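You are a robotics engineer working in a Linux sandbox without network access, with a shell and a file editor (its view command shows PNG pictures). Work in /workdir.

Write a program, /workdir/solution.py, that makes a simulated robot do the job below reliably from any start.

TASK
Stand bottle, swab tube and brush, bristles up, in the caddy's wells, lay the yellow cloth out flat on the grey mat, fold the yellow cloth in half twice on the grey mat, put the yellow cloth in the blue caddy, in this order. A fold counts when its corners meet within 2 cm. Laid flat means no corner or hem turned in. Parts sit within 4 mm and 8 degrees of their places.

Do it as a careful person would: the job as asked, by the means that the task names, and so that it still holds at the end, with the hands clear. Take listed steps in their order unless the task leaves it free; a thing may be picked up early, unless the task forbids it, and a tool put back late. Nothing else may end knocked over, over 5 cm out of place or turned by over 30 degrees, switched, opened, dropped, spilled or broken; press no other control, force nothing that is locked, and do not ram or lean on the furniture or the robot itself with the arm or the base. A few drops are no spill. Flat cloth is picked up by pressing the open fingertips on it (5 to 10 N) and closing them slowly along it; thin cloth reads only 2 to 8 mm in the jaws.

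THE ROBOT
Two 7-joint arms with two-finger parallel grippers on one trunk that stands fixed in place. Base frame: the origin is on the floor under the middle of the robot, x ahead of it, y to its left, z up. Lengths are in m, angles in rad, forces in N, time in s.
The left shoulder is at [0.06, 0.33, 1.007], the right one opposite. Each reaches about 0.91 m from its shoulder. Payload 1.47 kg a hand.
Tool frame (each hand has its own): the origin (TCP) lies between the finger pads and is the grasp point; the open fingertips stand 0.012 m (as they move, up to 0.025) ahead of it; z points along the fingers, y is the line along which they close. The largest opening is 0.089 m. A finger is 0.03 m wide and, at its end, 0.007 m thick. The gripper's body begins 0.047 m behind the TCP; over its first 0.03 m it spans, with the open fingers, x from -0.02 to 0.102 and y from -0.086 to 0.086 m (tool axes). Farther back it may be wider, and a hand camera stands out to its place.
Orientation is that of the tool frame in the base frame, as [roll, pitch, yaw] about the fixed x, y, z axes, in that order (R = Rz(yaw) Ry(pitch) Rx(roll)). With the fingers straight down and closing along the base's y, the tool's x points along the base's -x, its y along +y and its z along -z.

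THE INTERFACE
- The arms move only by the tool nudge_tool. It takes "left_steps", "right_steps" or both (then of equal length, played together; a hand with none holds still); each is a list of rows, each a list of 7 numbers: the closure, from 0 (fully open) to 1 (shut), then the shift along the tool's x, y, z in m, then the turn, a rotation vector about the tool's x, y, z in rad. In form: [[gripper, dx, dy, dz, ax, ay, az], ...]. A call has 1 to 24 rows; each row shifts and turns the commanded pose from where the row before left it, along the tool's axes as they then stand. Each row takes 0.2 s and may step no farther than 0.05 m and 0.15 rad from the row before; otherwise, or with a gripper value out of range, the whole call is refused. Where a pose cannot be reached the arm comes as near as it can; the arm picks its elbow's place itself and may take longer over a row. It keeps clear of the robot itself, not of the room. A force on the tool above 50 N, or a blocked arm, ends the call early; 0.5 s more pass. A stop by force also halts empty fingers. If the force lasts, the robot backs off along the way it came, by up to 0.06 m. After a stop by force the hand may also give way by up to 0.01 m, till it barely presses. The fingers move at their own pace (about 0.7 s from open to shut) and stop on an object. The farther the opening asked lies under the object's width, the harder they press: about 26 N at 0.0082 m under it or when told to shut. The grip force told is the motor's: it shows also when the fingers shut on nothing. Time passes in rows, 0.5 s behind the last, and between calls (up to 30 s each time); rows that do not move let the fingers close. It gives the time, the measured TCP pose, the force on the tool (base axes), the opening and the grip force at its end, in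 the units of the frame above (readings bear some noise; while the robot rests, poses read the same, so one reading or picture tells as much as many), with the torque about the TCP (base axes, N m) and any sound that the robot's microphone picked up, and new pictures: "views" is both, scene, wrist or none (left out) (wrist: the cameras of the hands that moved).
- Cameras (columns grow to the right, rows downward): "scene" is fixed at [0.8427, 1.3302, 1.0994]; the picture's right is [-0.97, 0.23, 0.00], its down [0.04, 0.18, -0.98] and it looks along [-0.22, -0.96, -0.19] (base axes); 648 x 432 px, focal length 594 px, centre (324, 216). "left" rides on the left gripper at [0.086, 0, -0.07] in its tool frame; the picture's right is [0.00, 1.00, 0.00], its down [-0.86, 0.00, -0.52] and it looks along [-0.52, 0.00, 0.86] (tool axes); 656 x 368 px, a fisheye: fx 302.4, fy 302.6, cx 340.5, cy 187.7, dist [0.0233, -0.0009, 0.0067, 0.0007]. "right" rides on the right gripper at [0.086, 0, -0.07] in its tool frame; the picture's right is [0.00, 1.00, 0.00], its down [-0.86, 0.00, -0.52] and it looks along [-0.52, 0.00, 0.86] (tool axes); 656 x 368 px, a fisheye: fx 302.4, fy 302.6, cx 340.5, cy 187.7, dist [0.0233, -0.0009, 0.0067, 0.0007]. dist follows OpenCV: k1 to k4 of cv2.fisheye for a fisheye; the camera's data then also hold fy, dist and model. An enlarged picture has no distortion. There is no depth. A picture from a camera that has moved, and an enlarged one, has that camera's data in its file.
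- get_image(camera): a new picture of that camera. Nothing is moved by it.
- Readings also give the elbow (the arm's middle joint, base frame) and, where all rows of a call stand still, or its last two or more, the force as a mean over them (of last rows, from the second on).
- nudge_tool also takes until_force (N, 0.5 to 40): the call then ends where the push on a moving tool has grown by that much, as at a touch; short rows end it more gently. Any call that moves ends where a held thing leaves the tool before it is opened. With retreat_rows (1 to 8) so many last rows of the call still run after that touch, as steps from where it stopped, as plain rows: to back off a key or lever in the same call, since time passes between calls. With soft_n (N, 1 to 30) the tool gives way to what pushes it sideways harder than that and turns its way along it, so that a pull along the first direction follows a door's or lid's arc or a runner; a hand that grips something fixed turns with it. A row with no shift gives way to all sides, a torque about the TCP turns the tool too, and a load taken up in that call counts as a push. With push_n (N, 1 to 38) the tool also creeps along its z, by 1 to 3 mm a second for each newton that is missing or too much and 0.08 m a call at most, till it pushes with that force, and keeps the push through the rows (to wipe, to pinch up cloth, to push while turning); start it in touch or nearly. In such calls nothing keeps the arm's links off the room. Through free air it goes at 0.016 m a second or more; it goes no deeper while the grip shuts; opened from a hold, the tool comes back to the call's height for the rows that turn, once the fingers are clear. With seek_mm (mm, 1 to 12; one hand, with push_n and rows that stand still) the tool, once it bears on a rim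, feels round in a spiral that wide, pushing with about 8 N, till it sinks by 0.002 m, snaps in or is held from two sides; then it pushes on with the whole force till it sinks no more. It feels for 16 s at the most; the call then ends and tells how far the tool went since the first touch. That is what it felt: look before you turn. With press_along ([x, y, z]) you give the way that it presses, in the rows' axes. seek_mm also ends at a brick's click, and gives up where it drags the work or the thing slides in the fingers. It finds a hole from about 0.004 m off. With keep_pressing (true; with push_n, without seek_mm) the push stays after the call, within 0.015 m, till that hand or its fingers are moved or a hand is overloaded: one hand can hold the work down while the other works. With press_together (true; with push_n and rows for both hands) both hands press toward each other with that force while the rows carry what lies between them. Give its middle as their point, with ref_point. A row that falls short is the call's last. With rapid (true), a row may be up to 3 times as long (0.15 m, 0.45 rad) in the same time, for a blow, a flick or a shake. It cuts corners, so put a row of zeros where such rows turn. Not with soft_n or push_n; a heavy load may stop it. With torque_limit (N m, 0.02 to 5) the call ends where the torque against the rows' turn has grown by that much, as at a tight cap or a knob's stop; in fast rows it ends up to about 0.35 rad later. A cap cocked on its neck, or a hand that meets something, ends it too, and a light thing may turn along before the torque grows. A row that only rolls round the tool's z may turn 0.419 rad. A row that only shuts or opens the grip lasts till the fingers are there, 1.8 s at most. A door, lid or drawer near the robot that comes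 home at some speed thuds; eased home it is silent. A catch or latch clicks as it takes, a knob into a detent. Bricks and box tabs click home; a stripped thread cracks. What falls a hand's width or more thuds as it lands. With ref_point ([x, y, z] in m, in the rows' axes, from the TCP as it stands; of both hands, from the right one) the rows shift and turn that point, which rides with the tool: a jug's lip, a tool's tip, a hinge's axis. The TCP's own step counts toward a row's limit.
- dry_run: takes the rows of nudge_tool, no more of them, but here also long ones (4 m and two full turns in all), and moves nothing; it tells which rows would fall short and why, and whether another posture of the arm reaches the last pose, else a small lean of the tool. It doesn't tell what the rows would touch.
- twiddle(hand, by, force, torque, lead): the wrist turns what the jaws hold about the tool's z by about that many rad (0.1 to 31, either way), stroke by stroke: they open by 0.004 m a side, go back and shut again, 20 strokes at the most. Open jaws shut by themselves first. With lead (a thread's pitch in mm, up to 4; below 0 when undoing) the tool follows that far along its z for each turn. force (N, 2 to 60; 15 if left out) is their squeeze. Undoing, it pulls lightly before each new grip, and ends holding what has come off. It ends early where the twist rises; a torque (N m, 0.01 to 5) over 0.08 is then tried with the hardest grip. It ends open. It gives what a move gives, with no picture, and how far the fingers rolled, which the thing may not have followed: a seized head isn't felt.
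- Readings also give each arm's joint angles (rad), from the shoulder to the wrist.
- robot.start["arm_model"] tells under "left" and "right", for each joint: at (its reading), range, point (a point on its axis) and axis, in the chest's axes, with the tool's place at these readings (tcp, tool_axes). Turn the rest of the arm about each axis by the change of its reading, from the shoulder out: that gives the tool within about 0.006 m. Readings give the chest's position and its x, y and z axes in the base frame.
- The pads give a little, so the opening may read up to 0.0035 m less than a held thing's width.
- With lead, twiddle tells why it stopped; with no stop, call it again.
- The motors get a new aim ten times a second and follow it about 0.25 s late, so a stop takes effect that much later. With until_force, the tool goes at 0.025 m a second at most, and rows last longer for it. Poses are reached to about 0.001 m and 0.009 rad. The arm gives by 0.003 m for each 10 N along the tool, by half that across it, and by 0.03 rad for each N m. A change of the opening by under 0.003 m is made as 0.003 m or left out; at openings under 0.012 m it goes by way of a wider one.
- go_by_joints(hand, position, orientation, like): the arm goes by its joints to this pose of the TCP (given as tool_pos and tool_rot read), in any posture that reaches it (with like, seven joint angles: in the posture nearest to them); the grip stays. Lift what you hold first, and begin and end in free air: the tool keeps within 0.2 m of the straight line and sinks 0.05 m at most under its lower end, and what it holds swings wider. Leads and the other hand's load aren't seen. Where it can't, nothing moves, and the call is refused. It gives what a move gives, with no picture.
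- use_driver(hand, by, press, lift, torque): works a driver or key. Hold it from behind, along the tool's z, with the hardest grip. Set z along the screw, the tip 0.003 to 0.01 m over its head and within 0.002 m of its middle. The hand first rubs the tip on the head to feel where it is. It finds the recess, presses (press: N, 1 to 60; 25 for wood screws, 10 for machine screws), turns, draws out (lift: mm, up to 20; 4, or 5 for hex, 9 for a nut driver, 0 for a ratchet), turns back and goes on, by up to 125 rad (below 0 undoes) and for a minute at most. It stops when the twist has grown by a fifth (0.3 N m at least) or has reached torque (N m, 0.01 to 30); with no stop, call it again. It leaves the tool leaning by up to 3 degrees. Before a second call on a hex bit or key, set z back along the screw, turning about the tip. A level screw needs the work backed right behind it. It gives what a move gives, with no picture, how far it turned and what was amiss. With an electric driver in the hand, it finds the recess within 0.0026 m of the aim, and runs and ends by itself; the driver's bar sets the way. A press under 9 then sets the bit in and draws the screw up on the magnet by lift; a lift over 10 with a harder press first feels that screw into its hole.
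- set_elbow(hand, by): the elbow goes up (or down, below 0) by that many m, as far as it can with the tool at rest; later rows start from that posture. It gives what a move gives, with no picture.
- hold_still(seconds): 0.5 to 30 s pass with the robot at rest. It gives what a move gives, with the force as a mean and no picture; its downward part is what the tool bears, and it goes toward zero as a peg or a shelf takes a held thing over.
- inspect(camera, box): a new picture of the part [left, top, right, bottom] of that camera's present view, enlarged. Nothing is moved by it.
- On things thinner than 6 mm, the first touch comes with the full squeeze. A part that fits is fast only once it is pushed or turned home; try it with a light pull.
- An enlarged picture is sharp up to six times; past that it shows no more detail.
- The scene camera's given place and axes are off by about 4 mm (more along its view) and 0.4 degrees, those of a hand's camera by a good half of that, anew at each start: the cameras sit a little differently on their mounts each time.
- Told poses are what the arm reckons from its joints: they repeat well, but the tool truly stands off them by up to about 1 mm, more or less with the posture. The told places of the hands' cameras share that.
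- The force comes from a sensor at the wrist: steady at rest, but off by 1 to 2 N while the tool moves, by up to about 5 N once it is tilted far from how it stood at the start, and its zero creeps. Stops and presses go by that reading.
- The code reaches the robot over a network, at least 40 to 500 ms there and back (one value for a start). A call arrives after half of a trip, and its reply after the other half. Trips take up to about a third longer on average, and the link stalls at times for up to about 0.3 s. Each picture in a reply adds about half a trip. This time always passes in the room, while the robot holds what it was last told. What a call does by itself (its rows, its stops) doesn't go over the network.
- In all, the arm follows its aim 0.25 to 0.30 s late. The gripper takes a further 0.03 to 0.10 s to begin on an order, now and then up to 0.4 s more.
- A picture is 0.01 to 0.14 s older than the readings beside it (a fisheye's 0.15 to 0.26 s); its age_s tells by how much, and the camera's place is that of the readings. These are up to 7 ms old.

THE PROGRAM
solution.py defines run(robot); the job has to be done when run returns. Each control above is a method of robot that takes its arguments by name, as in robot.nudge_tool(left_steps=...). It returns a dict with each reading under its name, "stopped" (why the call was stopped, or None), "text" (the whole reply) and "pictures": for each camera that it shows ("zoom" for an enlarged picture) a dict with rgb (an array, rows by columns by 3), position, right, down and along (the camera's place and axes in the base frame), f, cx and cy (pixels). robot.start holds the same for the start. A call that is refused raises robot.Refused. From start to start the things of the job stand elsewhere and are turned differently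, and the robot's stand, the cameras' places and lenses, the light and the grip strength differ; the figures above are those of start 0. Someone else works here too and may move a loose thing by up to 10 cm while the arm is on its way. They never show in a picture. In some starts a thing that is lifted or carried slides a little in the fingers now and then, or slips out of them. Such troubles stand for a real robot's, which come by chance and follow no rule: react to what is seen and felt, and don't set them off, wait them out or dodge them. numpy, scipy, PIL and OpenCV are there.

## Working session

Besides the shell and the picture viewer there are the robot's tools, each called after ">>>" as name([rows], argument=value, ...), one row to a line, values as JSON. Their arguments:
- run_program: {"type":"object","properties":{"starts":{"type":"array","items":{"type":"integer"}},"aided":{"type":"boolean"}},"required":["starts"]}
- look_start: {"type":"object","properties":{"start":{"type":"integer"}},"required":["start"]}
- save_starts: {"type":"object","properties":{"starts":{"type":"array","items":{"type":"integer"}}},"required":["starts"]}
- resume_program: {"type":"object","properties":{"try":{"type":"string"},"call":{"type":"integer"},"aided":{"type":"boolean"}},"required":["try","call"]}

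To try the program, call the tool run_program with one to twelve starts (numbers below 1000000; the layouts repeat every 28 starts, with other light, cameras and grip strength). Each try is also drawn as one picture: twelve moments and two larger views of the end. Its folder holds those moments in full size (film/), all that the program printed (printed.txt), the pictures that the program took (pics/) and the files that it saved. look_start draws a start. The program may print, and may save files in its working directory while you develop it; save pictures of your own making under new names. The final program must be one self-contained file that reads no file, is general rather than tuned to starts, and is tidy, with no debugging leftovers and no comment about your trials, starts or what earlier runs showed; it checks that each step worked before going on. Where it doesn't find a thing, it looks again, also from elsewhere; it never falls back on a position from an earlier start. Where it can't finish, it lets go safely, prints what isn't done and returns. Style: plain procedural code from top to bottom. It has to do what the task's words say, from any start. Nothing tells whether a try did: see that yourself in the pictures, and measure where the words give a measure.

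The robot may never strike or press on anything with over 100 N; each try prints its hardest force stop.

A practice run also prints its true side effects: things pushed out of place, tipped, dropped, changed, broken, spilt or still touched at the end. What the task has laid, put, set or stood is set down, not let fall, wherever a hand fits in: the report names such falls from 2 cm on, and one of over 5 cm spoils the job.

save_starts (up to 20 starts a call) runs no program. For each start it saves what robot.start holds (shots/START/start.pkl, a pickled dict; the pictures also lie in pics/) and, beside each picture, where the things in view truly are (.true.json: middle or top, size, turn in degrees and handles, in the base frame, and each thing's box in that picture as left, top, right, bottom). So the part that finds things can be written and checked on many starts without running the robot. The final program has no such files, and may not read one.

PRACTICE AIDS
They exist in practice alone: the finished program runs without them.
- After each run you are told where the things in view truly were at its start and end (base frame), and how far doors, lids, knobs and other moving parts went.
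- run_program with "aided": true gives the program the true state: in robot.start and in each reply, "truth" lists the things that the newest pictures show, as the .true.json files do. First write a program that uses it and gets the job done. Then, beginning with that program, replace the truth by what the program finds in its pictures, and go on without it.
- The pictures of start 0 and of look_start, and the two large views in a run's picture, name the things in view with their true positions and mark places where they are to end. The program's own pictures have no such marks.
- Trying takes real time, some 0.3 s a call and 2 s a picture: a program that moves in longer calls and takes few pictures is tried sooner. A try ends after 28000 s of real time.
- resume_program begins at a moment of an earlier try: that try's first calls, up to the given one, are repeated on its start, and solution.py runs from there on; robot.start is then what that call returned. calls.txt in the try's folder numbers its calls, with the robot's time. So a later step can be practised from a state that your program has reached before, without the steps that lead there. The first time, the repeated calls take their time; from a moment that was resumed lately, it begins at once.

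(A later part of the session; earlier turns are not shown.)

```bash
cd /workdir && cat src/bench.py src/items.py
```

```text
# ---------------------------------------------------------------- the caddy and the mat

BLOCK = 0.04  # height of the caddy's block of wells
WELL_AT = np.array([0.0695, 0.0, -0.06])  # bottle, tube and brush well along that block
WELL_RADIUS = np.array([0.021, 0.0142, 0.008])
TRAY_BACK = 0.136  # from the row of wells to the middle of the tray
CADDY = (0.272, 0.216)
MAT = 0.356
BENCH = (np.array([0.74, 0.1]), np.array([0.3, 0.66]))  # middle and half size of the region searched


def rim_contrast(view, shade, middles, radius):
    """How much darker the picture gets across circles about middles; poor if any side lacks the step."""
    ring = toward(np.linspace(0, 2 * np.pi, 48, endpoint=False)).T
    gap = max(0.0008, 1.2 * view["res"])
    outer, inner = (middles[..., None, :] + (radius + d) * ring for d in (gap, -gap))
    step = np.clip(sample(view, shade, outer) - sample(view, shade, inner), -0.3, 0.45)
    return (step * (sample(view, view["seen"], outer) > 0.5)).mean(-1)


def blue_shade(view):
    return cv2.GaussianBlur(np.log(view["rgb"][..., 2] + 0.03), (0, 0), 0.0003 / view["res"])


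def spot_wells(cam):
    """Search a wide view for the row of wells; returns their rough places with the rim's height, or None."""
    best = (0.1, None)
    for z in WORLD["table"] + BLOCK + np.array([0, -0.02, 0.02]):
        wide = top_view(cam, z, *BENCH, 0.003)
        for patch in patches(wide, coloured(wide, "blue"), 0.015)[:2]:
            middle = places(wide, patch).mean(0)
            view = top_view(cam, z, middle, 0.2, 0.001)
            shade = blue_shade(view)
            inside = ndimage.binary_erosion(ndimage.binary_fill_holes(coloured(view, "blue")), iterations=8)
            fit = np.full((3, *inside.shape), -0.3, np.float32)
            for k in range(3):
                fit[k][inside] = rim_contrast(view, shade, places(view, inside), WELL_RADIUS[k])
            near = ndimage.maximum_filter(fit, (1, 5, 5))
            peaks = (fit[1] == near[1]) & (fit[1] > 0.06)
            ways = toward(np.linspace(0, 2 * np.pi, 240, endpoint=False)).T
            for xy in places(view, peaks):
                score = np.min([sample(view, near[k], xy + WELL_AT[k] * ways) for k in range(3)], 0)
                if score.max() > best[0]:
                    way = unit(ways[score > 0.98 * score.max()].mean(0))
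                    best = (score.max(), np.array([vec(xy + at * way, z) for at in WELL_AT]))
    return best[1]


def fit_well(cam, guess, radius, within=0.008):
    """The middle of the well's rim near guess, or None."""
    view = top_view(cam, guess[2], guess, radius + within + 0.006, 0.00025)
    shade = blue_shade(view)
    offsets = np.arange(-within, within, 0.0006)
    grid = guess[:2] + np.dstack(np.meshgrid(offsets, offsets)).reshape(-1, 2)
    start = vec(grid[np.argmax(rim_contrast(view, shade, grid, radius))], radius) * 1000
    found = optimize.minimize(lambda v: -rim_contrast(view, shade, v[:2] / 1000, v[2] / 1000), start, method="Nelder-Mead",
                              options={"initial_simplex": start + np.vstack([np.zeros(3), 0.5 * np.eye(3)]), "xatol": 0.02})
    ring = found.x[:2] / 1000 + (radius + 0.002) * toward(np.linspace(0, 6.2, 32)).T
    if -found.fun < 0.15 or abs(found.x[2] / 1000 - radius) > 0.0025 or sample(view, coloured(view, "blue"), ring).mean() < 0.8:
        return None
    return vec(found.x[:2] / 1000, guess[2])


def survey_poses(hand):
    """Wide views of the bench, the hand's own half first."""
    side = 1 if hand == "left" else -1
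    for x, y, turn in ((0.61, 0.3, 0), (0.54, 0.16, 0), (0.70, 0.42, 0), (0.62, 0.05, -0.5), (0.56, 0.48, 0.3)):
        yield vec(x, 0.12 + side * y), 0.37, side * turn


def find_caddy(hand="right"):
    for xy, height, heading in survey_poses(hand):
        wells = spot_wells(look(hand, xy, height, heading))
        if wells is not None:
            return wells
    raise Trouble("the caddy was not found")


def calibrate_on_wells(hand="right"):
    """Look at the wells from several sides; solve for their places and for the error of the camera's mount."""
    for _ in range(3):
        wells = find_caddy(hand)
        sights = []
        for k, height, turn in ((1, 0.27, 0.0), (0, 0.2, -0.95), (1, 0.19, 0.0), (2, 0.2, 0.95)):
            cam = look(hand, wells[k], height, outward(hand, wells[k]) + turn)
            found = [fit_well(cam, wells[j], WELL_RADIUS[j], 0.012) for j in range(3)]
            sights += [(cam, j, project(cam, found[j])) for j in range(3) if found[j] is not None]
        if len(sights) < 9:
            continue
        spread = vec([0.003] * 3, [0.005] * 3, 0.01)

        def misfit(v):
            points = np.column_stack([v[7:13].reshape(3, 2), np.full(3, v[13])])
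            pixels = [project(corrected(cam, v[:7] * spread), points[j]) - uv for cam, j, uv in sights]
            return vec(*pixels, 0.5 * v[:7], (v[13] - WORLD["table"] - BLOCK) / WORLD["table_doubt"])

        found = optimize.least_squares(misfit, vec(np.zeros(7), wells[:, :2].ravel(), wells[0, 2]), loss="soft_l1", x_scale="jac")
        if np.percentile(np.abs(found.fun), 85) < 2:
            RIG[hand] = found.x[:7] * spread
            WORLD["wells"] = np.column_stack([found.x[7:13].reshape(3, 2), np.full(3, found.x[13])])
            print("calib", RIG[hand], WORLD["wells"], np.abs(found.fun).max(), len(sights))  # DEV
            return
    raise Trouble("the caddy's wells could not be measured")


def tray():
    """The middle of the caddy's tray and the direction from there to the wells."""
    wells = WORLD["wells"][:, :2]
    row = unit(wells[0] - wells[2])
    ahead = vec(row[1], -row[0])
    return wells[1] + 0.0075 * row - TRAY_BACK * ahead, ahead


def find_wells_again(hand="right"):
    """Place the wells anew by the caddy's outline, which shows also when they are filled."""
    middle, ahead = tray()
    for xy, height, heading in [(middle + 0.02 * ahead, 0.37, 0.0), *survey_poses(hand)]:
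        view = top_view(look(hand, xy, height, heading), WORLD["table"] + 0.03, *BENCH, 0.0015)
        for patch in patches(view, opened(view, coloured(view, "blue"), 0.003), 0.02):
            middle, way, length, breadth = box_of(places(view, patch))
            print('caddy box', middle, way, length, breadth)  # DEV
            if abs(length - CADDY[0]) < 0.02 and abs(breadth - CADDY[1]) < 0.02:
                ahead = way * np.sign(way @ ahead)
                WORLD["wells"][:, :2] = middle + (TRAY_BACK - 0.028) * ahead + np.outer(WELL_AT - 0.0075, [-ahead[1], ahead[0]])
                return
    raise Trouble("the caddy was not found")


def fit_mat(cam):
    """Middle and turn of the grey mat, from the darker square on the white bench; None if it is not in view."""
    view = top_view(cam, WORLD["table"] + 0.002, *BENCH, 0.002)
    _, sat, val = cv2.split(cv2.cvtColor(view["rgb"], cv2.COLOR_RGB2HSV))
    shade = cv2.GaussianBlur(np.log(val + 0.03), (0, 0), 0.7)
    plain = view["seen"] & (sat < 0.25)
    along = np.linspace(-0.46, 0.46, 24) * MAT

    def edges(v, gap):
        middle, turn = v[..., None, :2], v[..., None, 2]
        steps = []
        for k in range(4):
            n = np.stack([np.cos(turn + k * np.pi / 2), np.sin(turn + k * np.pi / 2)], -1)
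            line = middle + along[:, None] * (n[..., ::-1] * [-1, 1])
            outer, inner = line + (MAT / 2 + gap) * n, line + (MAT / 2 - gap) * n
            usable = (sample(view, plain, outer) > 0.9) & (sample(view, plain, inner) > 0.9)
            steps.append((np.clip(sample(view, shade, outer) - sample(view, shade, inner), -0.2, 0.35) * usable).mean(-1))
        return np.array(steps)

    axes = [np.arange(m - h + 0.15, m + h - 0.15, 0.012) for m, h in zip(*BENCH)] + [np.arange(-0.75, 0.8, 0.075)]
    grid = np.stack(np.meshgrid(*axes), -1).reshape(-1, 3)
    v = grid[np.argmax(edges(grid, 0.012).sum(0))]
    for gap, size in ((0.008, 0.003), (0.004, 0.001)):
        grid = v + size * np.stack(np.meshgrid(*[np.arange(-4, 5)] * 3), -1).reshape(-1, 3) * [1, 1, 4]
        score = edges(grid, gap).sum(0)
        v = grid[score > 0.99 * score.max()].mean(0)
    return v if np.sort(edges(v, 0.005))[1] > 0.1 else None


def find_mat(hand="right"):
    """Find the mat, and the bench's near edge beside it."""
    for xy, height, heading in [(vec(0.68, 0.04), 0.38, 0.0), *survey_poses(hand)]:
        cam = look(hand, xy, height, heading)
        mat = fit_mat(cam)
        if mat is not None:
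            view = top_view(cam, WORLD["table"], mat, 0.35, 0.003)
            white = patches(view, view["seen"] & (view["rgb"].min(2) > 0.72), 0.002)
            WORLD.update(mat=mat, edge=min([mat[0] - MAT / 2] + [np.percentile(places(view, m)[:, 0], 0.5) for m in white[:2]]))
            return
    raise Trouble("the grey mat was not found")


def on_mat(x, y):
    """The base-frame place of a point given from the mat's middle, along the mat's sides."""
    mat = WORLD["mat"]
    return mat[:2] + x * toward(mat[2]) + y * toward(mat[2] + np.pi / 2)


def feel_height(hand, xy):
    """Touch the bare mat at xy with a fingertip; returns the height of its top."""
    GRIP[hand] = closure(0.022)
    R = lean(outward(hand, xy), 0)
    travel(hand, vec(xy, WORLD["table"] + 0.06), R)
    if not shift(hand, -0.07 * UP, step=0.005, until_force=4):
        raise Trouble("the mat was not felt where it was seen")
    z = pose(hand)[0][2] - tip_ahead(width(hand))
    shift(hand, 0.05 * UP)
    return z
# ---------------------------------------------------------------- bottle, swab tube and brush

# All lengths run from the foot. mark: the middle of the coloured part; hold: where the fingers take it.
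ITEMS = {
    "bottle": {"well": 0, "radius": 0.02, "length": 0.101, "colour": "red", "mark": 0.093, "mark_radius": 0.0106, "hold": 0.066, "back": -0.25},
    "swab tube": {"well": 1, "radius": 0.0135, "length": 0.088, "colour": "green", "mark": 0.07, "mark_radius": 0.0127, "hold": 0.066, "back": -0.2},
    "brush": {"well": 2, "radius": 0.0075, "length": 0.128, "colour": "brown", "mark": 0.118, "mark_radius": 0.0065, "hold": 0.079, "back": 0.0},
}
HANDLE = 0.094  # the length of the brush's black handle
WELL_DEPTH = 0.037
CLEAR = 0.022  # the room kept under a carried thing


def floor_at(xy):
    """The height of what a thing rests on there: the mat, the tray or the bench."""
    mat = WORLD["mat"]
    if max(abs((xy[:2] - mat[:2]) @ toward(mat[2] + a)) for a in (0, np.pi / 2)) < MAT / 2:
        return WORLD["table"] + 0.002
    return WORLD["table"] + (0.004 if norm(xy[:2] - tray()[0]) < 0.12 else 0.0)


def standing(foot):
    return {"foot": foot, "axis": UP, "stands": True}


def lying(name, foot, way):
    return {"foot": vec(foot, floor_at(foot) + ITEMS[name]["radius"]), "axis": vec(way, 0), "stands": False}


def middle_of(name, item):
    return (item["foot"] + item["axis"] * ITEMS[name]["length"] / 2)[:2]


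def see_brush(cam, centre, half, res):
    """The lying brush: a small brown tuft with a dark, straight handle leading away from it."""
    view = top_view(cam, floor_at(centre) + 0.0075, centre, half, res)
    shade = cv2.GaussianBlur(np.log(view["rgb"].max(2) + 0.03), (0, 0), 0.0006 / res)
    mark, best = ITEMS["brush"]["mark"], (0.12, None)
    along = np.linspace(0.008, HANDLE - 0.008, 14)[:, None] - mark

    def darkness(tuft, angles, gap):
        way, side = toward(angles).T[:, None], toward(angles + np.pi / 2).T[:, None]
        line = tuft + along * way
        steps = [sample(view, shade, line + k * (0.0075 + gap) * side) - sample(view, shade, line + k * (0.0075 - gap) * side) for k in (-1, 1)]
        return (np.clip(np.minimum(*steps), -0.2, 0.5) * sample(view, view["seen"], line) * (line[..., 0] > WORLD["edge"] - 0.02)).mean(-1)

    for patch in patches(view, opened(view, coloured(view, "brown") & ~coloured(view, "cloth"), 0.005), 0.00009)[:25]:
        points = places(view, patch)
        if np.ptp(points, axis=0).max() > 0.05 or points[:, 0].mean() < WORLD["edge"]:
            continue
        tuft, angles = points.mean(0), np.linspace(-np.pi, np.pi, 180)
        angle = angles[np.argmax(darkness(tuft, angles, 0.005))]
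        angles = angle + np.linspace(-0.12, 0.12, 25)
        for at in tuft + np.outer(np.linspace(-0.005, 0.005, 11), toward(angle + np.pi / 2)):
            score = darkness(at, angles, 0.004) + darkness(at, angles, 0.002)
            if score.max() / 2 > best[0]:
                way = toward(angles[np.argmax(score)])
                best = (score.max() / 2, lying("brush", at - mark * way, way))
    return best[1]


def see_mark(cam, name, centre, half, res, foot_z):
    """Where the coloured part of a standing thing is and how wide it looks, as a share of its true width."""
    spec = ITEMS[name]
    view = top_view(cam, foot_z + spec["mark"], centre, half, res)
    found = patches(view, opened(view, coloured(view, spec["colour"]), 0.003), 0.6 * spec["mark_radius"] ** 2)
    if not found:
        return None, 0
    first = places(view, found[0]).mean(0)
    mask = np.any([m for m in found if norm(places(view, m).mean(0) - first) < 0.05], 0)
    top = (cam["position"][2] - foot_z - spec["length"]) / (cam["position"][2] - view["z"])
    return places(view, mask).mean(0), ndimage.distance_transform_edt(ndimage.binary_fill_holes(mask)).max() * res * top / spec["mark_radius"]


def see_fallen(cam, name, centre):
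    """A bottle or tube that lies on its side: the coloured part gives its place, the outline its direction."""
    spec = ITEMS[name]
    view = top_view(cam, floor_at(centre) + spec["radius"], centre, 0.16, 0.0007)
    found = patches(view, opened(view, coloured(view, spec["colour"]), 0.003), 0.00012)
    if not found:
        return None
    marks = [places(view, m).mean(0) for m in found[:2]]
    if name == "swab tube" and len(marks) == 2:
        way = unit(marks[1] - marks[0])
        return lying(name, marks[1] - 0.082 * way, way)
    shade = cv2.GaussianBlur(np.log(view["rgb"].mean(2) + 0.03), (0, 0), 1)
    s = np.linspace(0.008, spec["mark"] - 0.025, 20)[:, None]
    scores = []
    angles = np.linspace(0, 2 * np.pi, 180, endpoint=False)
    for a in angles:
        line, side = marks[0] + (s - spec["mark"]) * toward(a), toward(a + np.pi / 2)
        steps = [sample(view, shade, line + k * (spec["radius"] + 0.002) * side) - sample(view, shade, line + k * (spec["radius"] - 0.002) * side)
                 for k in (-1, 1)]
        scores.append(sum(np.sqrt(np.median(np.abs(step))) for step in steps))
    way = toward(angles[np.argmax(ndimage.gaussian_filter1d(scores, 1.5, mode="wrap"))])
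    return lying(name, marks[0] - spec["mark"] * way, way)


def glimpse(cam, name):
    """A thing's rough pose from a wide view, or None."""
    if name == "brush":
        return see_brush(cam, *BENCH, 0.0015)
    xy, _ = see_mark(cam, name, *BENCH, 0.0015, WORLD["table"])
    return None if xy is None else standing(vec(xy, floor_at(xy)))


def note_obstacles(cam):
< truncated lines 294-338 >
... R = ITEMS[name], lean(heading, tilt)
    spot = item["foot"] + spec["hold"] * item["axis"]
    if item["stands"]:
        return spot - 0.006 * R[:, 2], R
    low = floor_at(spot) + max(0.0012, spec["radius"] - 0.012)
    return vec((spot - 0.02 * R[:, 2])[:2], low + tip_drop(R, 2 * spec["radius"])), R


def choose_grip(hand, name, item, upright):
    """The best way for a hand to take a thing, as (heading, tilt), or None. upright: it is to go into its well."""
    spec, out = ITEMS[name], outward(hand, item["foot"])
    if item["stands"]:
        turns = np.linspace(-0.7, 0.7, 5) if upright else np.linspace(-1.6, 1.6, 17)
        ways = [(out + t, tilt) for t in turns for tilt in ([LOOK_TILT] if upright else [LOOK_TILT, 0.25, 0, 0.8])]
    elif upright:
        ways = [(bearing(item["axis"]), spec["back"])] if -1.3 < wrap(bearing(item["axis"]) - out) < -0.7 and item.get("laid") else []
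    else:
        ways = [(bearing(item["axis"]), tilt) for tilt in (0, 0.3, 0.6)]
        if abs(wrap(ways[0][0] - out)) > 2.3:
            ways = [(heading + np.pi, tilt) for heading, tilt in ways]
    posts, best = obstacles(name), (-np.inf, None)
    for heading, tilt in ways:
        p, R = grip_pose(name, item, heading, tilt)
        room = clearance(p, R, 2 * spec["radius"] + 0.024, posts)
        turn = abs(wrap(heading - out))
        score = min(room, 0.02) - 0.002 * turn * (1 + 2 * tilt) - 0.002 * abs(tilt - (LOOK_TILT if item["stands"] else 0))
        if min(spare_reach(hand, p, R), spare_reach(hand, p + 0.05 * UP, R)) > 0.008 and turn < 2.5 and score > best[0]:
            best = (score, (heading, tilt))
    return best[1]


def look_at_item(hand, name, item):
    """Look down on a thing from close by till it is under the camera; None if it is not there."""
    spec = ITEMS[name]
    xy = middle_of(name, item)
    for _ in range(4):
        cam = look(hand, xy, 0.27)
        below = cam["position"][:2]
        item = see_brush(cam, xy, 0.2, 0.0006) if name == "brush" else None
        if item is None:
            at, size = see_mark(cam, name, xy, 0.07 if name == "brush" else 0.16, 0.0005, floor_at(xy))
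            if at is None or name == "brush" and not 0.75 < size < 1.6:
                return None
            item = standing(vec(at, floor_at(at))) if size > 0.82 or name == "brush" else see_fallen(cam, name, at)
            if size > 1.2:
                item["foot"][2] = WORLD["table"] + BLOCK
        if item is None:
            return None
        moved, xy = norm(middle_of(name, item) - xy), middle_of(name, item)
        if norm(xy - below) < 0.025 or moved < 0.004:
            WORLD["things"][name] = item
            return item
    return None


def worker_for(xy):
    return min(HANDS, key=lambda h: norm(xy - SHOULDER[h][:2]) - (0.08 if h == "right" else 0))


def find_item(name):
    """Look for a thing where it was last known, then all over the bench."""
    item = known = WORLD["things"].pop(name, None)
    views = [(hand, *v) for pair in zip(*map(survey_poses, HANDS)) for hand, v in zip(HANDS, pair)]
    for view in [None, *views]:
        if view is not None:
            note_obstacles(look(*view))
            item = WORLD["things"].pop(name, None)
        if item is not None:
            item = look_at_item(worker_for(middle_of(name, item)), name, item)
            if item is not None:
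                item["laid"] = known is not None and known.get("laid") and norm(item["foot"] - known["foot"]) < 0.03
                return item
    raise Trouble(f"the {name} was not found")


def holds(hand):
    return width(hand) > 0.008


def take(hand, name, item, heading, tilt):
    """Grip a thing and lift it a little; returns its foot and axis in the tool frame, or None."""
    spec = ITEMS[name]
    p, R = grip_pose(name, item, heading, tilt)
    make_room(hand, p)
    GRIP[hand] = closure(2 * spec["radius"] + 0.024)
    rise = spec["length"] - spec["hold"] + 0.04 if item["stands"] else 2 * spec["radius"] + 0.025
    travel(hand, p + rise * UP, R, over=0.15, rest=2)
    cam = picture(hand)
    if item["stands"]:
        at, _ = see_mark(cam, name, item["foot"], 0.05, 0.0005, item["foot"][2])
        there = at is not None and norm(at - item["foot"][:2]) < 0.009
    else:
        mark = item["foot"] + spec["mark"] * item["axis"]
        there = any(coloured(top_view(cam, mark[2] + up, mark, 0.006, 0.0005), spec["colour"]).mean() > 0.2
                    for up in ([0] if item["laid"] else np.arange(0, 0.05, 0.01)))
    if not there:
        print('not there', item)  # DEV
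        return None
    if go(hand, p, R, step=0.01, until_force=5) and pose(hand)[0][2] > p[2] + 0.004:
        show('bumped', hand)  # DEV
        shift(hand, rise * UP)
        return None
    if name == "brush" and not item["stands"]:
        shift(hand, -0.008 * UP, step=0.002, until_force=1.5)
    else:
        go(hand, p, R)
    jaws(hand, closure(2 * spec["radius"] + 0.003), rows=2)
    jaws(hand, 1.0, rows=2)
    p, R = pose(hand)
    show('gripped', hand)  # DEV
    if abs(width(hand) - 2 * spec["radius"] + 0.001) > 0.005:
        let_go(hand, name)
        return None
    shift(hand, CLEAR * UP)
    return (item["foot"] - p) @ R * [1, 0, 1], unit(item["axis"] @ R * [1, 0, 1])


def let_go(hand, name):
    jaws(hand, closure(2 * ITEMS[name]["radius"] + 0.018), rows=3)
    R = pose(hand)[1]
    if R[2, 2] > -0.6:
        shift(hand, -0.05 * R[:, 2], step=0.02)
    go(hand, within_reach(hand, pose(hand)[0] + 0.08 * UP, R), step=0.03)


def carry_way(name, held, start, goal, lane, ramp):
    """Tool poses from start to goal that keep beyond x = lane and just clear of what is on the way, and their cost."""
    spec, posts = ITEMS[name], obstacles(name)
    rim = [held[0] + s * held[1] + spec["radius"] * k * d for s in np.linspace(0, spec["length"], 6) for k in (-1, 1)
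           for d in (vec(0, 1, 0), np.cross(held[1], [0, 1, 0]))]
    body = np.vstack([hand_points(2 * spec["radius"]), rim])
    (p0, R0), (p1, R1) = start, goal
    spin = Rot.from_matrix(R0.T @ R1).as_rotvec()
    corners = np.array([p0[:2], *(vec(max(p[0], lane), p0[1] + t * (p1[1] - p0[1])) for p, t in ((p0, ramp), (p1, 0.9))), p1[:2]])
    run = np.cumsum(vec(0, np.linalg.norm(np.diff(corners, axis=0), axis=1) + 1e-6))
    count = int(max(run[-1] / 0.018, norm(spin) / 0.089)) + 1
    upright = (R0 @ held[1])[2] > 0.7
    way, heights = [], []
    for t in np.linspace(0, 1, count + 1):
        xy, R = vec(*(np.interp(t * run[-1], run, corners[:, i]) for i in range(2))), R0 @ rotv(min(t * count * 0.089 / max(norm(spin), 1e-6), 1) * spin if not upright else t * spin)
        points = body @ R.T + vec(xy, 0)
        near = np.linalg.norm(points[:, None, :2] - posts[:, :2], axis=2) < posts[:, 2] + 0.02
        heights.append((np.where(near, posts[:, 3], WORLD["table"] + 0.002).max(1) + CLEAR - points[:, 2]).max())
        way.append((xy, R))
    heights[-1] = max(heights[-1], p1[2])
    heights = [max(z - 0.012 * max(abs(i - k) - 1, 0) for i, z in enumerate(heights)) for k in range(count + 1)]
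    way = [(vec(xy, z), R) for (xy, R), z in zip(way, heights)]
    margin = 0.2 if upright else 0.11
    return way, sum(0.02 + p[2] - min(p0[2], p1[2]) + max(0, WORLD["edge"] + margin - p[0]) for p, R in way)


def carry(hand, name, held, foot, R):
    """Take a held thing to where its foot is at foot, low and away from the bench's edge; False if it got lost."""
    goal = (foot - R @ held[0], R)
    ways = [carry_way(name, held, pose(hand), goal, WORLD["edge"] + lane, ramp) for lane in (0, 0.08, 0.11, 0.15, 0.2) for ramp in (0.1, 0.5)]
    way = min(ways, key=lambda w: w[1] + sum(spare_reach(hand, *at) < 0.005 for at in w[0]))[0]
    make_room(hand, goal[0])
    move({hand: way + [goal]}, step=0.023, turn=0.09, rest=2)
    show('carried', hand)  # DEV
    if holds(hand) and not NOW["stopped"] and norm(pose(hand)[0] - goal[0]) < 0.008:
        return True
    WORLD["things"][name] = standing(vec(pose(hand)[0][:2], WORLD["table"]))
    if holds(hand):
        set_down(hand, name)
    else:
        shift(hand, 0.08 * UP)
    park(hand, plain=True)
    return False


def set_down(hand, name):
    """Lower a held thing till it bears, then let it go."""
    shift(hand, (WORLD["table"] + 0.015 - pose(hand)[0][2]) * UP, step=0.004, until_force=3)
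    show('set down', hand)  # DEV
    let_go(hand, name)


def hand_over_place(hand, name, stands, tilt):
    """A free spot on the mat that both hands reach with ease."""
    posts = obstacles(name)
    spots = [on_mat(x, y) for x in ((0, -0.05, -0.1) if stands else (-0.08, -0.11)) for y in (-0.07, -0.1, -0.02)]
    return max(spots, key=lambda xy: min(0.09, (np.linalg.norm(posts[:, :2] - xy, axis=1) - posts[:, 2]).min())
               + min(0, spare_reach(hand, vec(xy, WORLD["table"] + 0.15), lean(outward(hand, xy), tilt)) - 0.01))


def pass_on(hand, name, item, way):
    """Move a thing to the mat, standing or lying so that the right hand can take it for its well."""
    spec, xy = ITEMS[name], hand_over_place(hand, name, item["stands"], way[1])
    held = take(hand, name, item, *way)
    if held is None:
        return
    if item["stands"]:
        R = lean(outward(hand, xy), way[1])
        there = standing(vec(xy, floor_at(xy)))
    else:
        aim = outward("right", xy) - 1.0
        if abs(wrap(way[0] - bearing(item["axis"]))) > 1:
            aim = outward(hand, xy) + np.pi / 2
        R = lean(way[0] + aim - bearing(item["axis"]), way[1])
        there = dict(lying(name, xy - (spec["hold"] - 0.01) * toward(aim), toward(aim)), laid=True)
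    if carry(hand, name, held, there["foot"] + CLEAR * UP, R):
        set_down(hand, name)
        WORLD["things"][name] = there


def refresh_wells(cam, k):
    """Measure the wells anew from a view of well k; False if that one is not where it was."""
    found = fit_well(cam, WORLD["wells"][k], WELL_RADIUS[k])
    print('well', k, WORLD["wells"][k], found, NOW['right_joint angles'])  # DEV
    if found is not None and norm(found - WORLD["wells"][k]) > 0.002:
        WORLD["wells"] += found - WORLD["wells"][k]
    return found is not None


def lower_into_well(hand, over, R):
    """Feel the held thing into its well, trying beside the aim if it has shifted in the fingers; returns how deep it went."""
    ahead, clear = vec(unit(R[:2, 0] + R[:2, 2]), 0), CLEAR
    for offset in (0, -0.003, 0.003, -0.006, 0.006):
        go(hand, over + offset * ahead + clear * UP, R, step=0.02, rest=1)
        go(hand, over + offset * ahead - (WELL_DEPTH + 0.005) * UP, R, step=0.004, until_force=3.5)
        depth = over[2] - pose(hand)[0][2]
        show(f'in depth {depth:.4f}', hand)  # DEV
        if depth > 0.008 or not holds(hand):
            break
        clear = 0.006 - depth
        shift(hand, 0.006 * UP)
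    return depth


def stand_in_well(name, item, way):
    hand, k = "right", ITEMS[name]["well"]
    held = take(hand, name, item, *way)
    if held is None:
        return
    well, heading = WORLD["wells"][k], outward(hand, WORLD["wells"][k])
    if item["stands"]:
        R, back = lean(heading, way[1]), -0.045 * toward(heading)
    else:
        # Turning it up with the fingers still pointing sideways keeps the wrist above the hand.
        heading -= 0.5
        R, back = lean(heading, way[1] + np.pi / 2), -0.13 * toward(heading) + 0.075 * toward(heading - np.pi / 2)
        if not carry(hand, name, held, vec(middle_of(name, item), item["foot"][2] + CLEAR), lean(way[0], way[1] + np.pi / 2)):
            return
    if not carry(hand, name, held, well + vec(back, CLEAR), R):
        return
    if not (item["stands"] or NOW[hand + "_joint angles"][5] > 0.3) or not refresh_wells(picture(hand), k):
        put_back(hand, name, item, held, way)
        park(hand, plain=True)
        find_wells_again()
        return
    well = WORLD["wells"][k]
    if not carry(hand, name, held, well + CLEAR * UP, R):
        return
    depth = lower_into_well(hand, well - R @ held[0] - (0 if item["stands"] else 0.0018) * R[:, 2], R)
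    if depth > 0.008 or not holds(hand):
        let_go(hand, name)
        WORLD["things"][name] = standing(well - WELL_DEPTH * UP)
    else:
        shift(hand, CLEAR * UP)
        put_back(hand, name, item, (held[0] + min(depth, 0) * held[1], held[1]), way)


def put_back(hand, name, item, held, way):
    """Return a held thing to where it was taken, for a fresh grip."""
    turned = (vec(middle_of(name, item), item["foot"][2] + CLEAR), lean(way[0], way[1] + np.pi / 2))
    if (item["stands"] or carry(hand, name, held, *turned)) and carry(hand, name, held, item["foot"] + CLEAR * UP, lean(*way)):
        set_down(hand, name)
        WORLD["things"][name] = item


def in_well(name):
    """Look whether a thing stands in its well, top up and all the way down."""
    spec = ITEMS[name]
    foot = WORLD["wells"][spec["well"]] - WELL_DEPTH * UP
    cam = look("right", foot, 0.29)
    at, size = see_mark(cam, name, foot, 0.04, 0.0004, foot[2])
    print('in well?', name, at, size, foot)  # DEV
    return at is not None and norm(at - foot[:2]) < 0.009 and 0.75 < size < (1.5 if name == "brush" else 1.15)


def near_its_well(name, within):
    item = WORLD["things"].get(name)
    return item is not None and item["stands"] and norm((item["foot"] - WORLD["wells"][ITEMS[name]["well"]])[:2]) < within


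def put_away(name):
    for _ in range(12):
        item = find_item(name)
        print(name, middle_of(name, item), item["stands"], (truth(name.split()[-1]) or {}).get('centre'))  # DEV
        if near_its_well(name, 0.11):
            find_wells_again()
        hand = worker_for(middle_of(name, item))
        way = choose_grip(hand, name, item, True) if hand == "right" else None
        level = not item["stands"] or len({floor_at(item["foot"] + [0, y, 0]) for y in (-0.02, 0.02)}) == 1
        if way is not None and level and not near_its_well(name, 0.008):
            stand_in_well(name, item, way)
        elif not near_its_well(name, 0.008):
            ways = [(h, choose_grip(h, name, item, False)) for h in (hand, other(hand))]
            hand, way = next(((h, w) for h, w in ways if w is not None), (None, None))
            if way is None:
                raise Trouble(f"the {name} is out of reach")
            pass_on(hand, name, item, way)
        if near_its_well(name, 0.008) and in_well(name):
            WORLD["done"].append(name)
            return
    raise Trouble(f"the {name} did not go into its well")


def get_ready():
    """Bring the arms into their plain posture and measure the bench, the mat and the caddy."""
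    for hand in HANDS:
        unwind(hand, *view_pose(hand, *next(survey_poses(hand))))
    find_mat()
    WORLD["table"] = feel_height("right", on_mat(-0.11, -0.11)) - 0.002
    WORLD["table_doubt"] = 0.0005
    print('table', WORLD["table"], WORLD["mat"], WORLD["edge"])  # DEV
    calibrate_on_wells()
    note_obstacles(look("left", *next(survey_poses("left"))))
```

```bash
cd /workdir && cat tools/build.py tools/lg.sh tools/sv.py tools/snaps.py tools/corn.py; cat src/c9.py src/e5.py; ls runs | tail -30
```

```text
import sys,pickle
model=pickle.load(open('/workdir/shots/0/start.pkl','rb'))['arm_model']
out=''
for f in sys.argv[1:]:
    s=open(f'/workdir/src/{f}.py').read()
    if f=='dev': s=s.replace('%r',repr(pickle.dumps(model)),1)
    out+=s+'\n\n'
open('/workdir/solution.py','w').write(out.rstrip()+'\n')
compile(out,'solution.py','exec')
#!/bin/bash
# lg.sh RUN pattern starts...
r=$1; pat=$2; shift; shift
for s in "$@"; do echo "=== $s"; grep -E "$pat" runs/${r}_start$s/log.txt | sed 's/np.float64//g; s/array//g; s/  */ /g' | cut -c1-170; done
# sheet of a run's side views and top views:  sv.py RUN cols [half res]
import sys,glob; sys.path.insert(0,'/workdir/tools')
from snaps import *
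d=sorted(glob.glob(f'/workdir/runs/{sys.argv[1]}*'))
ims=[]
for r in d:
    ims+=[np.array(Image.open(f).convert('RGB').resize((390,260))) for f in sorted(glob.glob(r+'/sv_*.png'))]
    for f in sorted(glob.glob(r+'/snap_*.pkl'),key=os.path.getmtime):
        ims.append(draw(f,None,np.array([0.115,0.1725]) if len(sys.argv)<4 else float(sys.argv[3])*np.array([1,1.5]),0.00089 if len(sys.argv)<4 else float(sys.argv[3])/129))
sheet(ims,int(sys.argv[2]))
import sys,pickle; sys.path.insert(0,'/workdir/tools')
from off import *
use(globals(),'base','bench')
def draw(f,centre=None,half=0.22,res=0.0014):
    cam,t,hands=pickle.load(open(f,'rb'))[:3]
    v=top_view(cam,0.745,centre if centre is not None else t['centre'],half,res)
    im=u8(v)
    for k,c in enumerate(t['own_corners']):
        cv2.circle(im,px(v,c),2,(255,0,0),-1); cv2.putText(im,f"{k}"+(f":{(c[2]-0.741)*1000:.0f}" if c[2]>0.7465 else ''),px(v,c),0,0.4,(0,0,255),1)
    cv2.putText(im,f.split('/')[-2][4:]+' '+f.split('snap_')[-1][:-4]+f" {t['lies_open']}",(2,12),0,0.4,(255,0,255),1)
    return im
if __name__=='__main__':
    cols=int(sys.argv[1]); half=float(sys.argv[2]); res=float(sys.argv[3])
    sheet([draw(f,None,half,res) for f in sys.argv[4:]],cols)
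# close top views of the corners of snaps
import sys,pickle; sys.path.insert(0,'/workdir/tools')
from off import *
use(globals(),'base','bench')
ims=[]
for a in sys.argv[2:]:
    f,ks=a.split(':')
    cam,t,hands=pickle.load(open(f,'rb'))[:3]
    for k in ks:
        c=t['own_corners'][int(k)]
        v=top_view(cam,0.744,c,0.045,0.0004); v['rgb']=np.clip((v['rgb']-0.3)*1.6,0,1.15); im=u8(v)
        cv2.circle(im,px(v,c),2,(255,0,0),-1); cv2.putText(im,f.split('/')[-2][9:]+' '+f.split('snap_')[-1][:-4]+f" c{k} z{c[2]*1000-740:.0f}",(2,12),0,0.4,(255,0,255),1); ims.append(im)
sheet(ims,int(sys.argv[1]))
def run(robot):
    dev_begin(robot); cloth_only(truth('mat')['top'][1])
    t0=_tm.time()
    for hand in HANDS:
        unwind(hand, *view_pose(hand, *next(survey_poses(hand))))
    find=find_cloth
    def limited():
        LAST['k']=LAST.get('k',0)+1
        if LAST['k']>11: raise Trouble('dev limit')
        return find()
    globals()['find_cloth']=limited
    try:
        put_cloth_away(); _print('DONE', LAST['k'])
    except Trouble as e:
        _print('TROUBLE',e)
    print('real',_tm.time()-t0)
def run(robot):
    dev_begin(robot, done=[], things={}, heap=np.zeros((0,4)))
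    t0=_tm.time()
    try:
        get_ready()
        print(WORLD['things'])
        for name in ITEMS:
            put_away(name); show('done '+name); print(_tm.time()-t0)
        print(WORLD['wells']); find_wells_again(); print(WORLD['wells'])
    except Trouble as e:
        _print('TROUBLE',e)
    park('right'); park('left')
031_start22
032_start22
033_start22
034_start22
035_start22
036_start22
037_start22
038_start22
039_start22
040_start22
041_start22
042_start1
042_start12
042_start22
042_start24
042_start3
042_start9
043_start22
044_start0
044_start11
044_start13
044_start14
044_start17
044_start19
044_start26
044_start27
044_start4
044_start5
044_start6
044_start9
```

```bash
cd /workdir && sed -n 105,155p src/items.py; for s in 0 4 6 9 13 14 17 19; do echo "== $s"; grep -E "ridge|folded\?|@..o|@folded|@patted|pinched" runs/044_start$s/log.txt | cut -c1-150 | tail -12; done; sed -n 118,130p runs/044_start19/calls.txt | cut -c1-120; nproc; free -g
```

```text
def note_obstacles(cam):
    """Remember what stands about in this view, as (x, y, radius, top) posts."""
    for name in ITEMS:
        item = glimpse(cam, name)
        if item is not None and name not in WORLD["done"]:
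            WORLD["things"][name] = item
    view = top_view(cam, WORLD["table"] + 0.01, *BENCH, 0.012)
    cloth = patches(view, coloured(view, "yellow"), 0.004)
    if cloth:
        depth = ndimage.distance_transform_edt(cloth[0])[cloth[0]] * view["res"]
        WORLD["heap"] = np.column_stack([places(view, cloth[0]), np.full(len(depth), 0.006), WORLD["table"] + np.minimum(0.06, 1.5 * depth)])


def obstacles(name):
    posts = [np.array([[0, 0, 0, 0.0]]), WORLD["heap"]]
    for key, item in WORLD["things"].items():
        spec = ITEMS[key]
        for s in [] if key == name else np.linspace(0, spec["length"], 1 if item["stands"] else 9):
            top = item["foot"][2] + (spec["length"] if item["stands"] else spec["radius"])
            posts.append([vec((item["foot"] + s * item["axis"])[:2], spec["radius"], top)])
    middle, ahead = tray()
    side = ahead[::-1] * [-1, 1]
    for t in np.linspace(-1, 1, 15):
        for a, b in ((t, -1), (t, 1), (-1, t), (1, t), (1.25, t), (1.5, t)):
            posts.append([vec(middle + 0.106 * (a * ahead + b * side), 0.004, WORLD["table"] + BLOCK)])
    return np.vstack(posts)


def hand_points(opening):
    """Points on the outside of the fingers, the gripper's body and its camera, in the tool frame."""
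    half = opening / 2
    body = [[x, side * y, z] for side in (-1, 1) for x in (-0.015, 0, 0.015)
            for y, z in ((half, 0.024), (half + 0.008, 0.024), (half + 0.012, 0), (half + 0.025, -0.025), (half + 0.042, -0.047))]
    body += [[x, y, -0.047] for x in (0.03, 0.065, 0.102) for y in (-0.02, 0.02)]
    return np.array(body + [[-0.04, y, -0.09] for y in (-0.05, 0, 0.05)])


def clearance(p, R, opening, posts):
    """The least gap between the open hand and the posts."""
    points = p + hand_points(opening) @ R.T
    beside = np.linalg.norm(points[:, None, :2] - posts[:, :2], axis=2) - posts[:, 2]
    return float(np.maximum(beside, points[:, None, 2] - posts[:, 3]).min())


def grip_pose(name, item, heading, tilt):
    spec, R = ITEMS[name], lean(heading, tilt)
    spot = item["foot"] + spec["hold"] * item["axis"]
    if item["stands"]:
        return spot - 0.006 * R[:, 2], R
== 0
  @05o open 1.0 top 0.751 [[835,244,4],[850,-51,8],[558,-65,3],[563,204,3]] 
[209.9] ridge stop= | l p=[0.6887 0.217  0.7678] w=0.0025 gf=25.8 F=[-1.9, 0.6, 6.9] | r p=[ 0.7021 -0.0391  0.7685] w=0.0035 gf=2.7 F=[-1.5, -0.6, 6.
  @06o open 0.51 top 0.762 [[721,229,22],[726,-66,10],[719,-65,7],[705,211,14]] {'03': 25, '12': 8}
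   folded? 1 [0.005 0.007] 0.962
   pinched left 0.033 0.0073
  @folded open 0.27 top 0.767 [[716,-80,8],[726,-66,9],[719,-66,6],[699,-55,8]] {'01': 17, '02': 14, '03': 30, '12': 8, '13': 29, '23': 23}
  @patted open 0.27 top 0.765 [[716,-80,8],[726,-66,8],[719,-66,5],[701,-52,8]] {'01': 17, '02': 15, '03': 32, '12': 8, '13': 29, '23': 23}
  @08o open 0.27 top 0.765 [[716,-80,8],[726,-66,8],[719,-66,5],[701,-52,8]] {'01': 17, '02': 15, '03': 32, '12': 8, '13': 29, '23': 23}
   folded? 2 [0.0079 0.0075] 0.956
   pinched right 0.046 0.0047
  @09o open 0.35 top 0.78 [[705,-312,5],[716,-293,7],[760,-120,31],[691,-292,8]] {'01': 22, '03': 25, '13': 25}
   folded? 2 [0.0295 0.0978] 0.672
== 4
  @01o open 0.32 top 0.789 [[775,434,1],[858,356,1],[829,346,13],[631,418,1]] {'12': 33}
   pinched left 0.036000000000000004 0.0023
   pinched right 0.036000000000000004 0.0021
  @03o open 0.98 top 0.759 [[841,230,3],[838,-63,3],[548,-64,3],[560,216,3]] 
  @04o open 1.0 top 0.748 [[836,236,3],[835,-59,3],[541,-62,3],[541,235,4]] 
[174.1] ridge stop= | l p=[0.6906 0.2131 0.7685] w=0.0023 gf=21.3 F=[-1.3, -0.2, 7.7] | r p=[ 0.6895 -0.0426  0.7677] w=0.0036 gf=2.0 F=[-1.5, 0.9, 6.
  @05o open 0.52 top 0.755 [[728,235,7],[730,-61,6],[724,-66,7],[725,230,3]] {'03': 7, '12': 8}
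   folded? 1 [0.0012 0.003 ] 0.973
   pinched left 0.033 0.0023
   pinched left 0.033 0.0027
   pinched left 0.04 0.0032
== 6
  @05o open 0.99 top 0.751 [[847,249,3],[859,-48,6],[565,-63,6],[592,193,3]] 
[256.2] ridge stop= | l p=[0.702  0.2231 0.7684] w=0.0033 gf=4.0 F=[-1.8, 0.2, 6.3] | r p=[ 0.711  -0.0327  0.7691] w=0.0045 gf=3.8 F=[-1.4, 0.0, 6.9]
  @06o open 0.52 top 0.755 [[727,228,3],[732,-68,8],[726,-72,5],[724,214,3]] {'03': 14, '12': 8}
   folded? 1 [0.0047 0.0025] 0.963
   pinched left 0.033 0.006
  @folded open 0.27 top 0.77 [[701,30,13],[733,-64,8],[728,-70,5],[641,70,26]] {'12': 8}
  @patted open 0.27 top 0.77 [[701,30,13],[733,-64,7],[728,-70,5],[641,70,26]] {'12': 8}
  @08o open 0.27 top 0.77 [[701,30,13],[733,-64,7],[728,-70,5],[641,70,26]] {'12': 8}
   folded? 2 [0.0048 0.007 ] 0.934
   pinched right 0.046 0.0072
  @09o open 0.25 top 0.777 [[690,-230,17],[713,-320,15],[710,-321,6],[631,-180,28]] {'12': 10}
   folded? 2 [-0.0001  0.0049] 0.918
== 9
  @04o open 1.0 top 0.75 [[839,283,5],[839,-10,10],[546,-12,3],[549,286,3]] 
[191.7] ridge stop= | l p=[0.6938 0.263  0.7682] w=0.0029 gf=7.2 F=[0.2, 0.1, 6.9] | r p=[0.6917 0.0082 0.7692] w=0.0029 gf=8.2 F=[-2.0, -1.0, 7.9]
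  @05o open 0.52 top 0.759 [[724,276,19],[730,-18,11],[728,-18,7],[723,276,13]] {'03': 6, '12': 4}
   folded? 1 [0.002  0.0021] 0.975
   pinched left 0.033 0.0052
  @folded open 0.27 top 0.765 [[715,-35,4],[731,-16,7],[729,-16,4],[713,-24,9]] {'01': 25, '02': 24, '03': 12, '12': 4, '13': 20, '23': 19}
  @patted open 0.27 top 0.764 [[716,-35,4],[731,-16,7],[729,-16,4],[716,-25,9]] {'01': 24, '02': 23, '03': 11, '12': 4, '13': 18, '23': 17}
  @07o open 0.27 top 0.764 [[716,-35,4],[731,-16,7],[729,-16,4],[716,-25,9]] {'01': 24, '02': 23, '03': 11, '12': 4, '13': 18, '23': 17}
   folded? 2 [0.0062 0.0084] 0.937
   pinched right 0.046 0.0029
  @08o open 0.34 top 0.78 [[693,-273,6],[709,-250,5],[765,-63,21],[700,-265,5]] {'01': 28, '03': 11, '13': 17}
   folded? 2 [0.0162 0.1004] 0.688
== 13
  @06o open 1.0 top 0.752 [[850,-81,3],[556,-85,12],[547,209,3],[842,214,8]] 
[261.2] ridge stop= | l p=[0.6948 0.1948 0.7679] w=0.0028 gf=13.3 F=[0.2, 0.1, 7.6] | r p=[ 0.7024 -0.0635  0.7687] w=0.0028 gf=11.1 F=[0.8, -0.4, 7.0
  @07o open 0.52 top 0.755 [[727,-70,11],[722,-67,3],[726,227,6],[729,225,11]] {'01': 10, '23': 6}
   folded? 1 [0.0012 0.0049] 0.972
   pinched left 0.033 0.0064
  @folded open 0.26 top 0.766 [[727,-70,12],[722,-68,3],[718,-68,23],[721,-73,14]] {'01': 10, '02': 14, '03': 7, '12': 20, '13': 12, '23': 11}
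  @patted open 0.26 top 0.762 [[727,-70,7],[725,-69,3],[721,-71,16],[724,-74,9]] {'01': 5, '02': 11, '03': 5, '12': 14, '13': 8, '23': 8}
  @09o open 0.26 top 0.762 [[727,-70,7],[725,-69,3],[721,-71,16],[724,-74,9]] {'01': 5, '02': 11, '03': 5, '12': 14, '13': 8, '23': 8}
   folded? 2 [0.0039 0.0043] 0.979
   pinched right 0.046 0.0041
  @10o open 0.27 top 0.763 [[713,-300,6],[711,-296,5],[708,-314,11],[711,-312,6]] {'01': 5, '02': 16, '03': 12, '12': 19, '13': 16, '23': 6}
   folded? 2 [0.0042 0.0031] 0.963
== 14
  @01o open 0.33 top 0.794 [[826,408,1],[850,289,1],[862,322,1],[657,437,1]] {'12': 35}
   pinched left 0.036000000000000004 0.0023
   pinched right 0.036000000000000004 0.002
  @03o open 0.97 top 0.757 [[836,240,7],[842,-54,7],[549,-63,3],[559,219,3]] 
  @04o open 1.0 top 0.751 [[836,240,8],[842,-54,7],[548,-63,3],[547,234,4]] 
[199.3] ridge stop= | l p=[0.6912 0.2152 0.768 ] w=0.0029 gf=9.8 F=[-1.2, -0.1, 6.9] | r p=[ 0.694  -0.0408  0.7681] w=0.0023 gf=25.0 F=[-0.6, -0.2, 7
  @05o open 0.52 top 0.755 [[727,233,6],[731,-63,8],[726,-67,6],[714,228,3]] {'03': 14, '12': 7}
   folded? 1 [0.0007 0.0015] 0.974
   pinched left 0.033 0.0029
   pinched left 0.033 0.0035
   pinched left 0.04 0.0035
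== 17
  @07o open 1.0 top 0.755 [[845,244,3],[857,-54,4],[560,-66,3],[559,222,3]] 
[283.9] ridge stop= | l p=[0.6995 0.2154 0.769 ] w=0.0024 gf=27.7 F=[-0.8, -0.3, 7.5] | r p=[ 0.707  -0.0425  0.7682] w=0.0027 gf=4.7 F=[0.0, 0.4, 6.3
  @08o open 0.52 top 0.753 [[731,231,9],[732,-65,9],[729,-67,8],[716,218,10]] {'03': 20, '12': 4}
   folded? 1 [ 0.0002 -0.001 ] 0.983
   pinched left 0.033 0.0044
  @folded open 0.26 top 0.765 [[729,-76,15],[731,-65,9],[729,-66,8],[658,8,16]] {'01': 13, '02': 12, '12': 2}
  @patted open 0.26 top 0.765 [[729,-76,13],[731,-65,8],[729,-67,7],[658,8,16]] {'01': 12, '02': 11, '12': 3}
  @10o open 0.26 top 0.765 [[729,-76,13],[731,-65,8],[729,-67,7],[658,8,16]] {'01': 12, '02': 11, '12': 3}
   folded? 2 [0.0056 0.0024] 0.954
   pinched right 0.046 0.0041
  @11o open 0.25 top 0.774 [[697,-338,16],[694,-329,8],[701,-320,10],[640,-241,17]] {'01': 12, '02': 19, '12': 12}
   folded? 2 [0.0038 0.0031] 0.918
== 19
  @06o open 0.52 top 0.751 [[731,232,11],[730,-65,7],[728,-67,7],[729,230,8]] {'03': 4, '12': 3}
   folded? 1 [0.0011 0.002 ] 0.975
   pinched left 0.033 0.0024
   pinched left 0.033 0.0024
   pinched left 0.04 0.0088
  @folded open 0.29 top 0.774 [[713,-69,9],[730,-64,7],[728,-67,7],[629,94,33]] {'01': 18, '02': 15, '12': 4}
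  @patted open 0.29 top 0.774 [[713,-69,8],[730,-64,7],[728,-67,7],[629,94,33]] {'01': 18, '02': 15, '12': 4}
  @08o open 0.29 top 0.774 [[713,-69,8],[730,-64,7],[728,-67,7],[629,94,33]] {'01': 18, '02': 15, '12': 4}
   folded? 2 [0.001  0.0153] 0.965
   pinched right 0.046 0.0027
  @09o open 0.27 top 0.777 [[696,-316,13],[708,-300,11],[712,-296,10],[620,-162,37]] {'01': 20, '02': 26, '12': 6}
   folded? 2 [0.0043 0.0206] 0.87
118 248.6 s nudge_tool
119 250.9 s nudge_tool
120 252.0 s nudge_tool
121 253.4 s nudge_tool
122 254.9 s nudge_tool
123 256.2 s nudge_tool
124 256.4 s get_image
125 257.8 s nudge_tool
126 259.6 s nudge_tool
127 260.7 s nudge_tool
128 263.0 s nudge_tool
129 264.1 s nudge_tool
130 265.6 s nudge_tool
2
               total        used        free      shared  buff/cache   available
Mem:               3           0           3           0           0           3
Swap:              0           0           0
```

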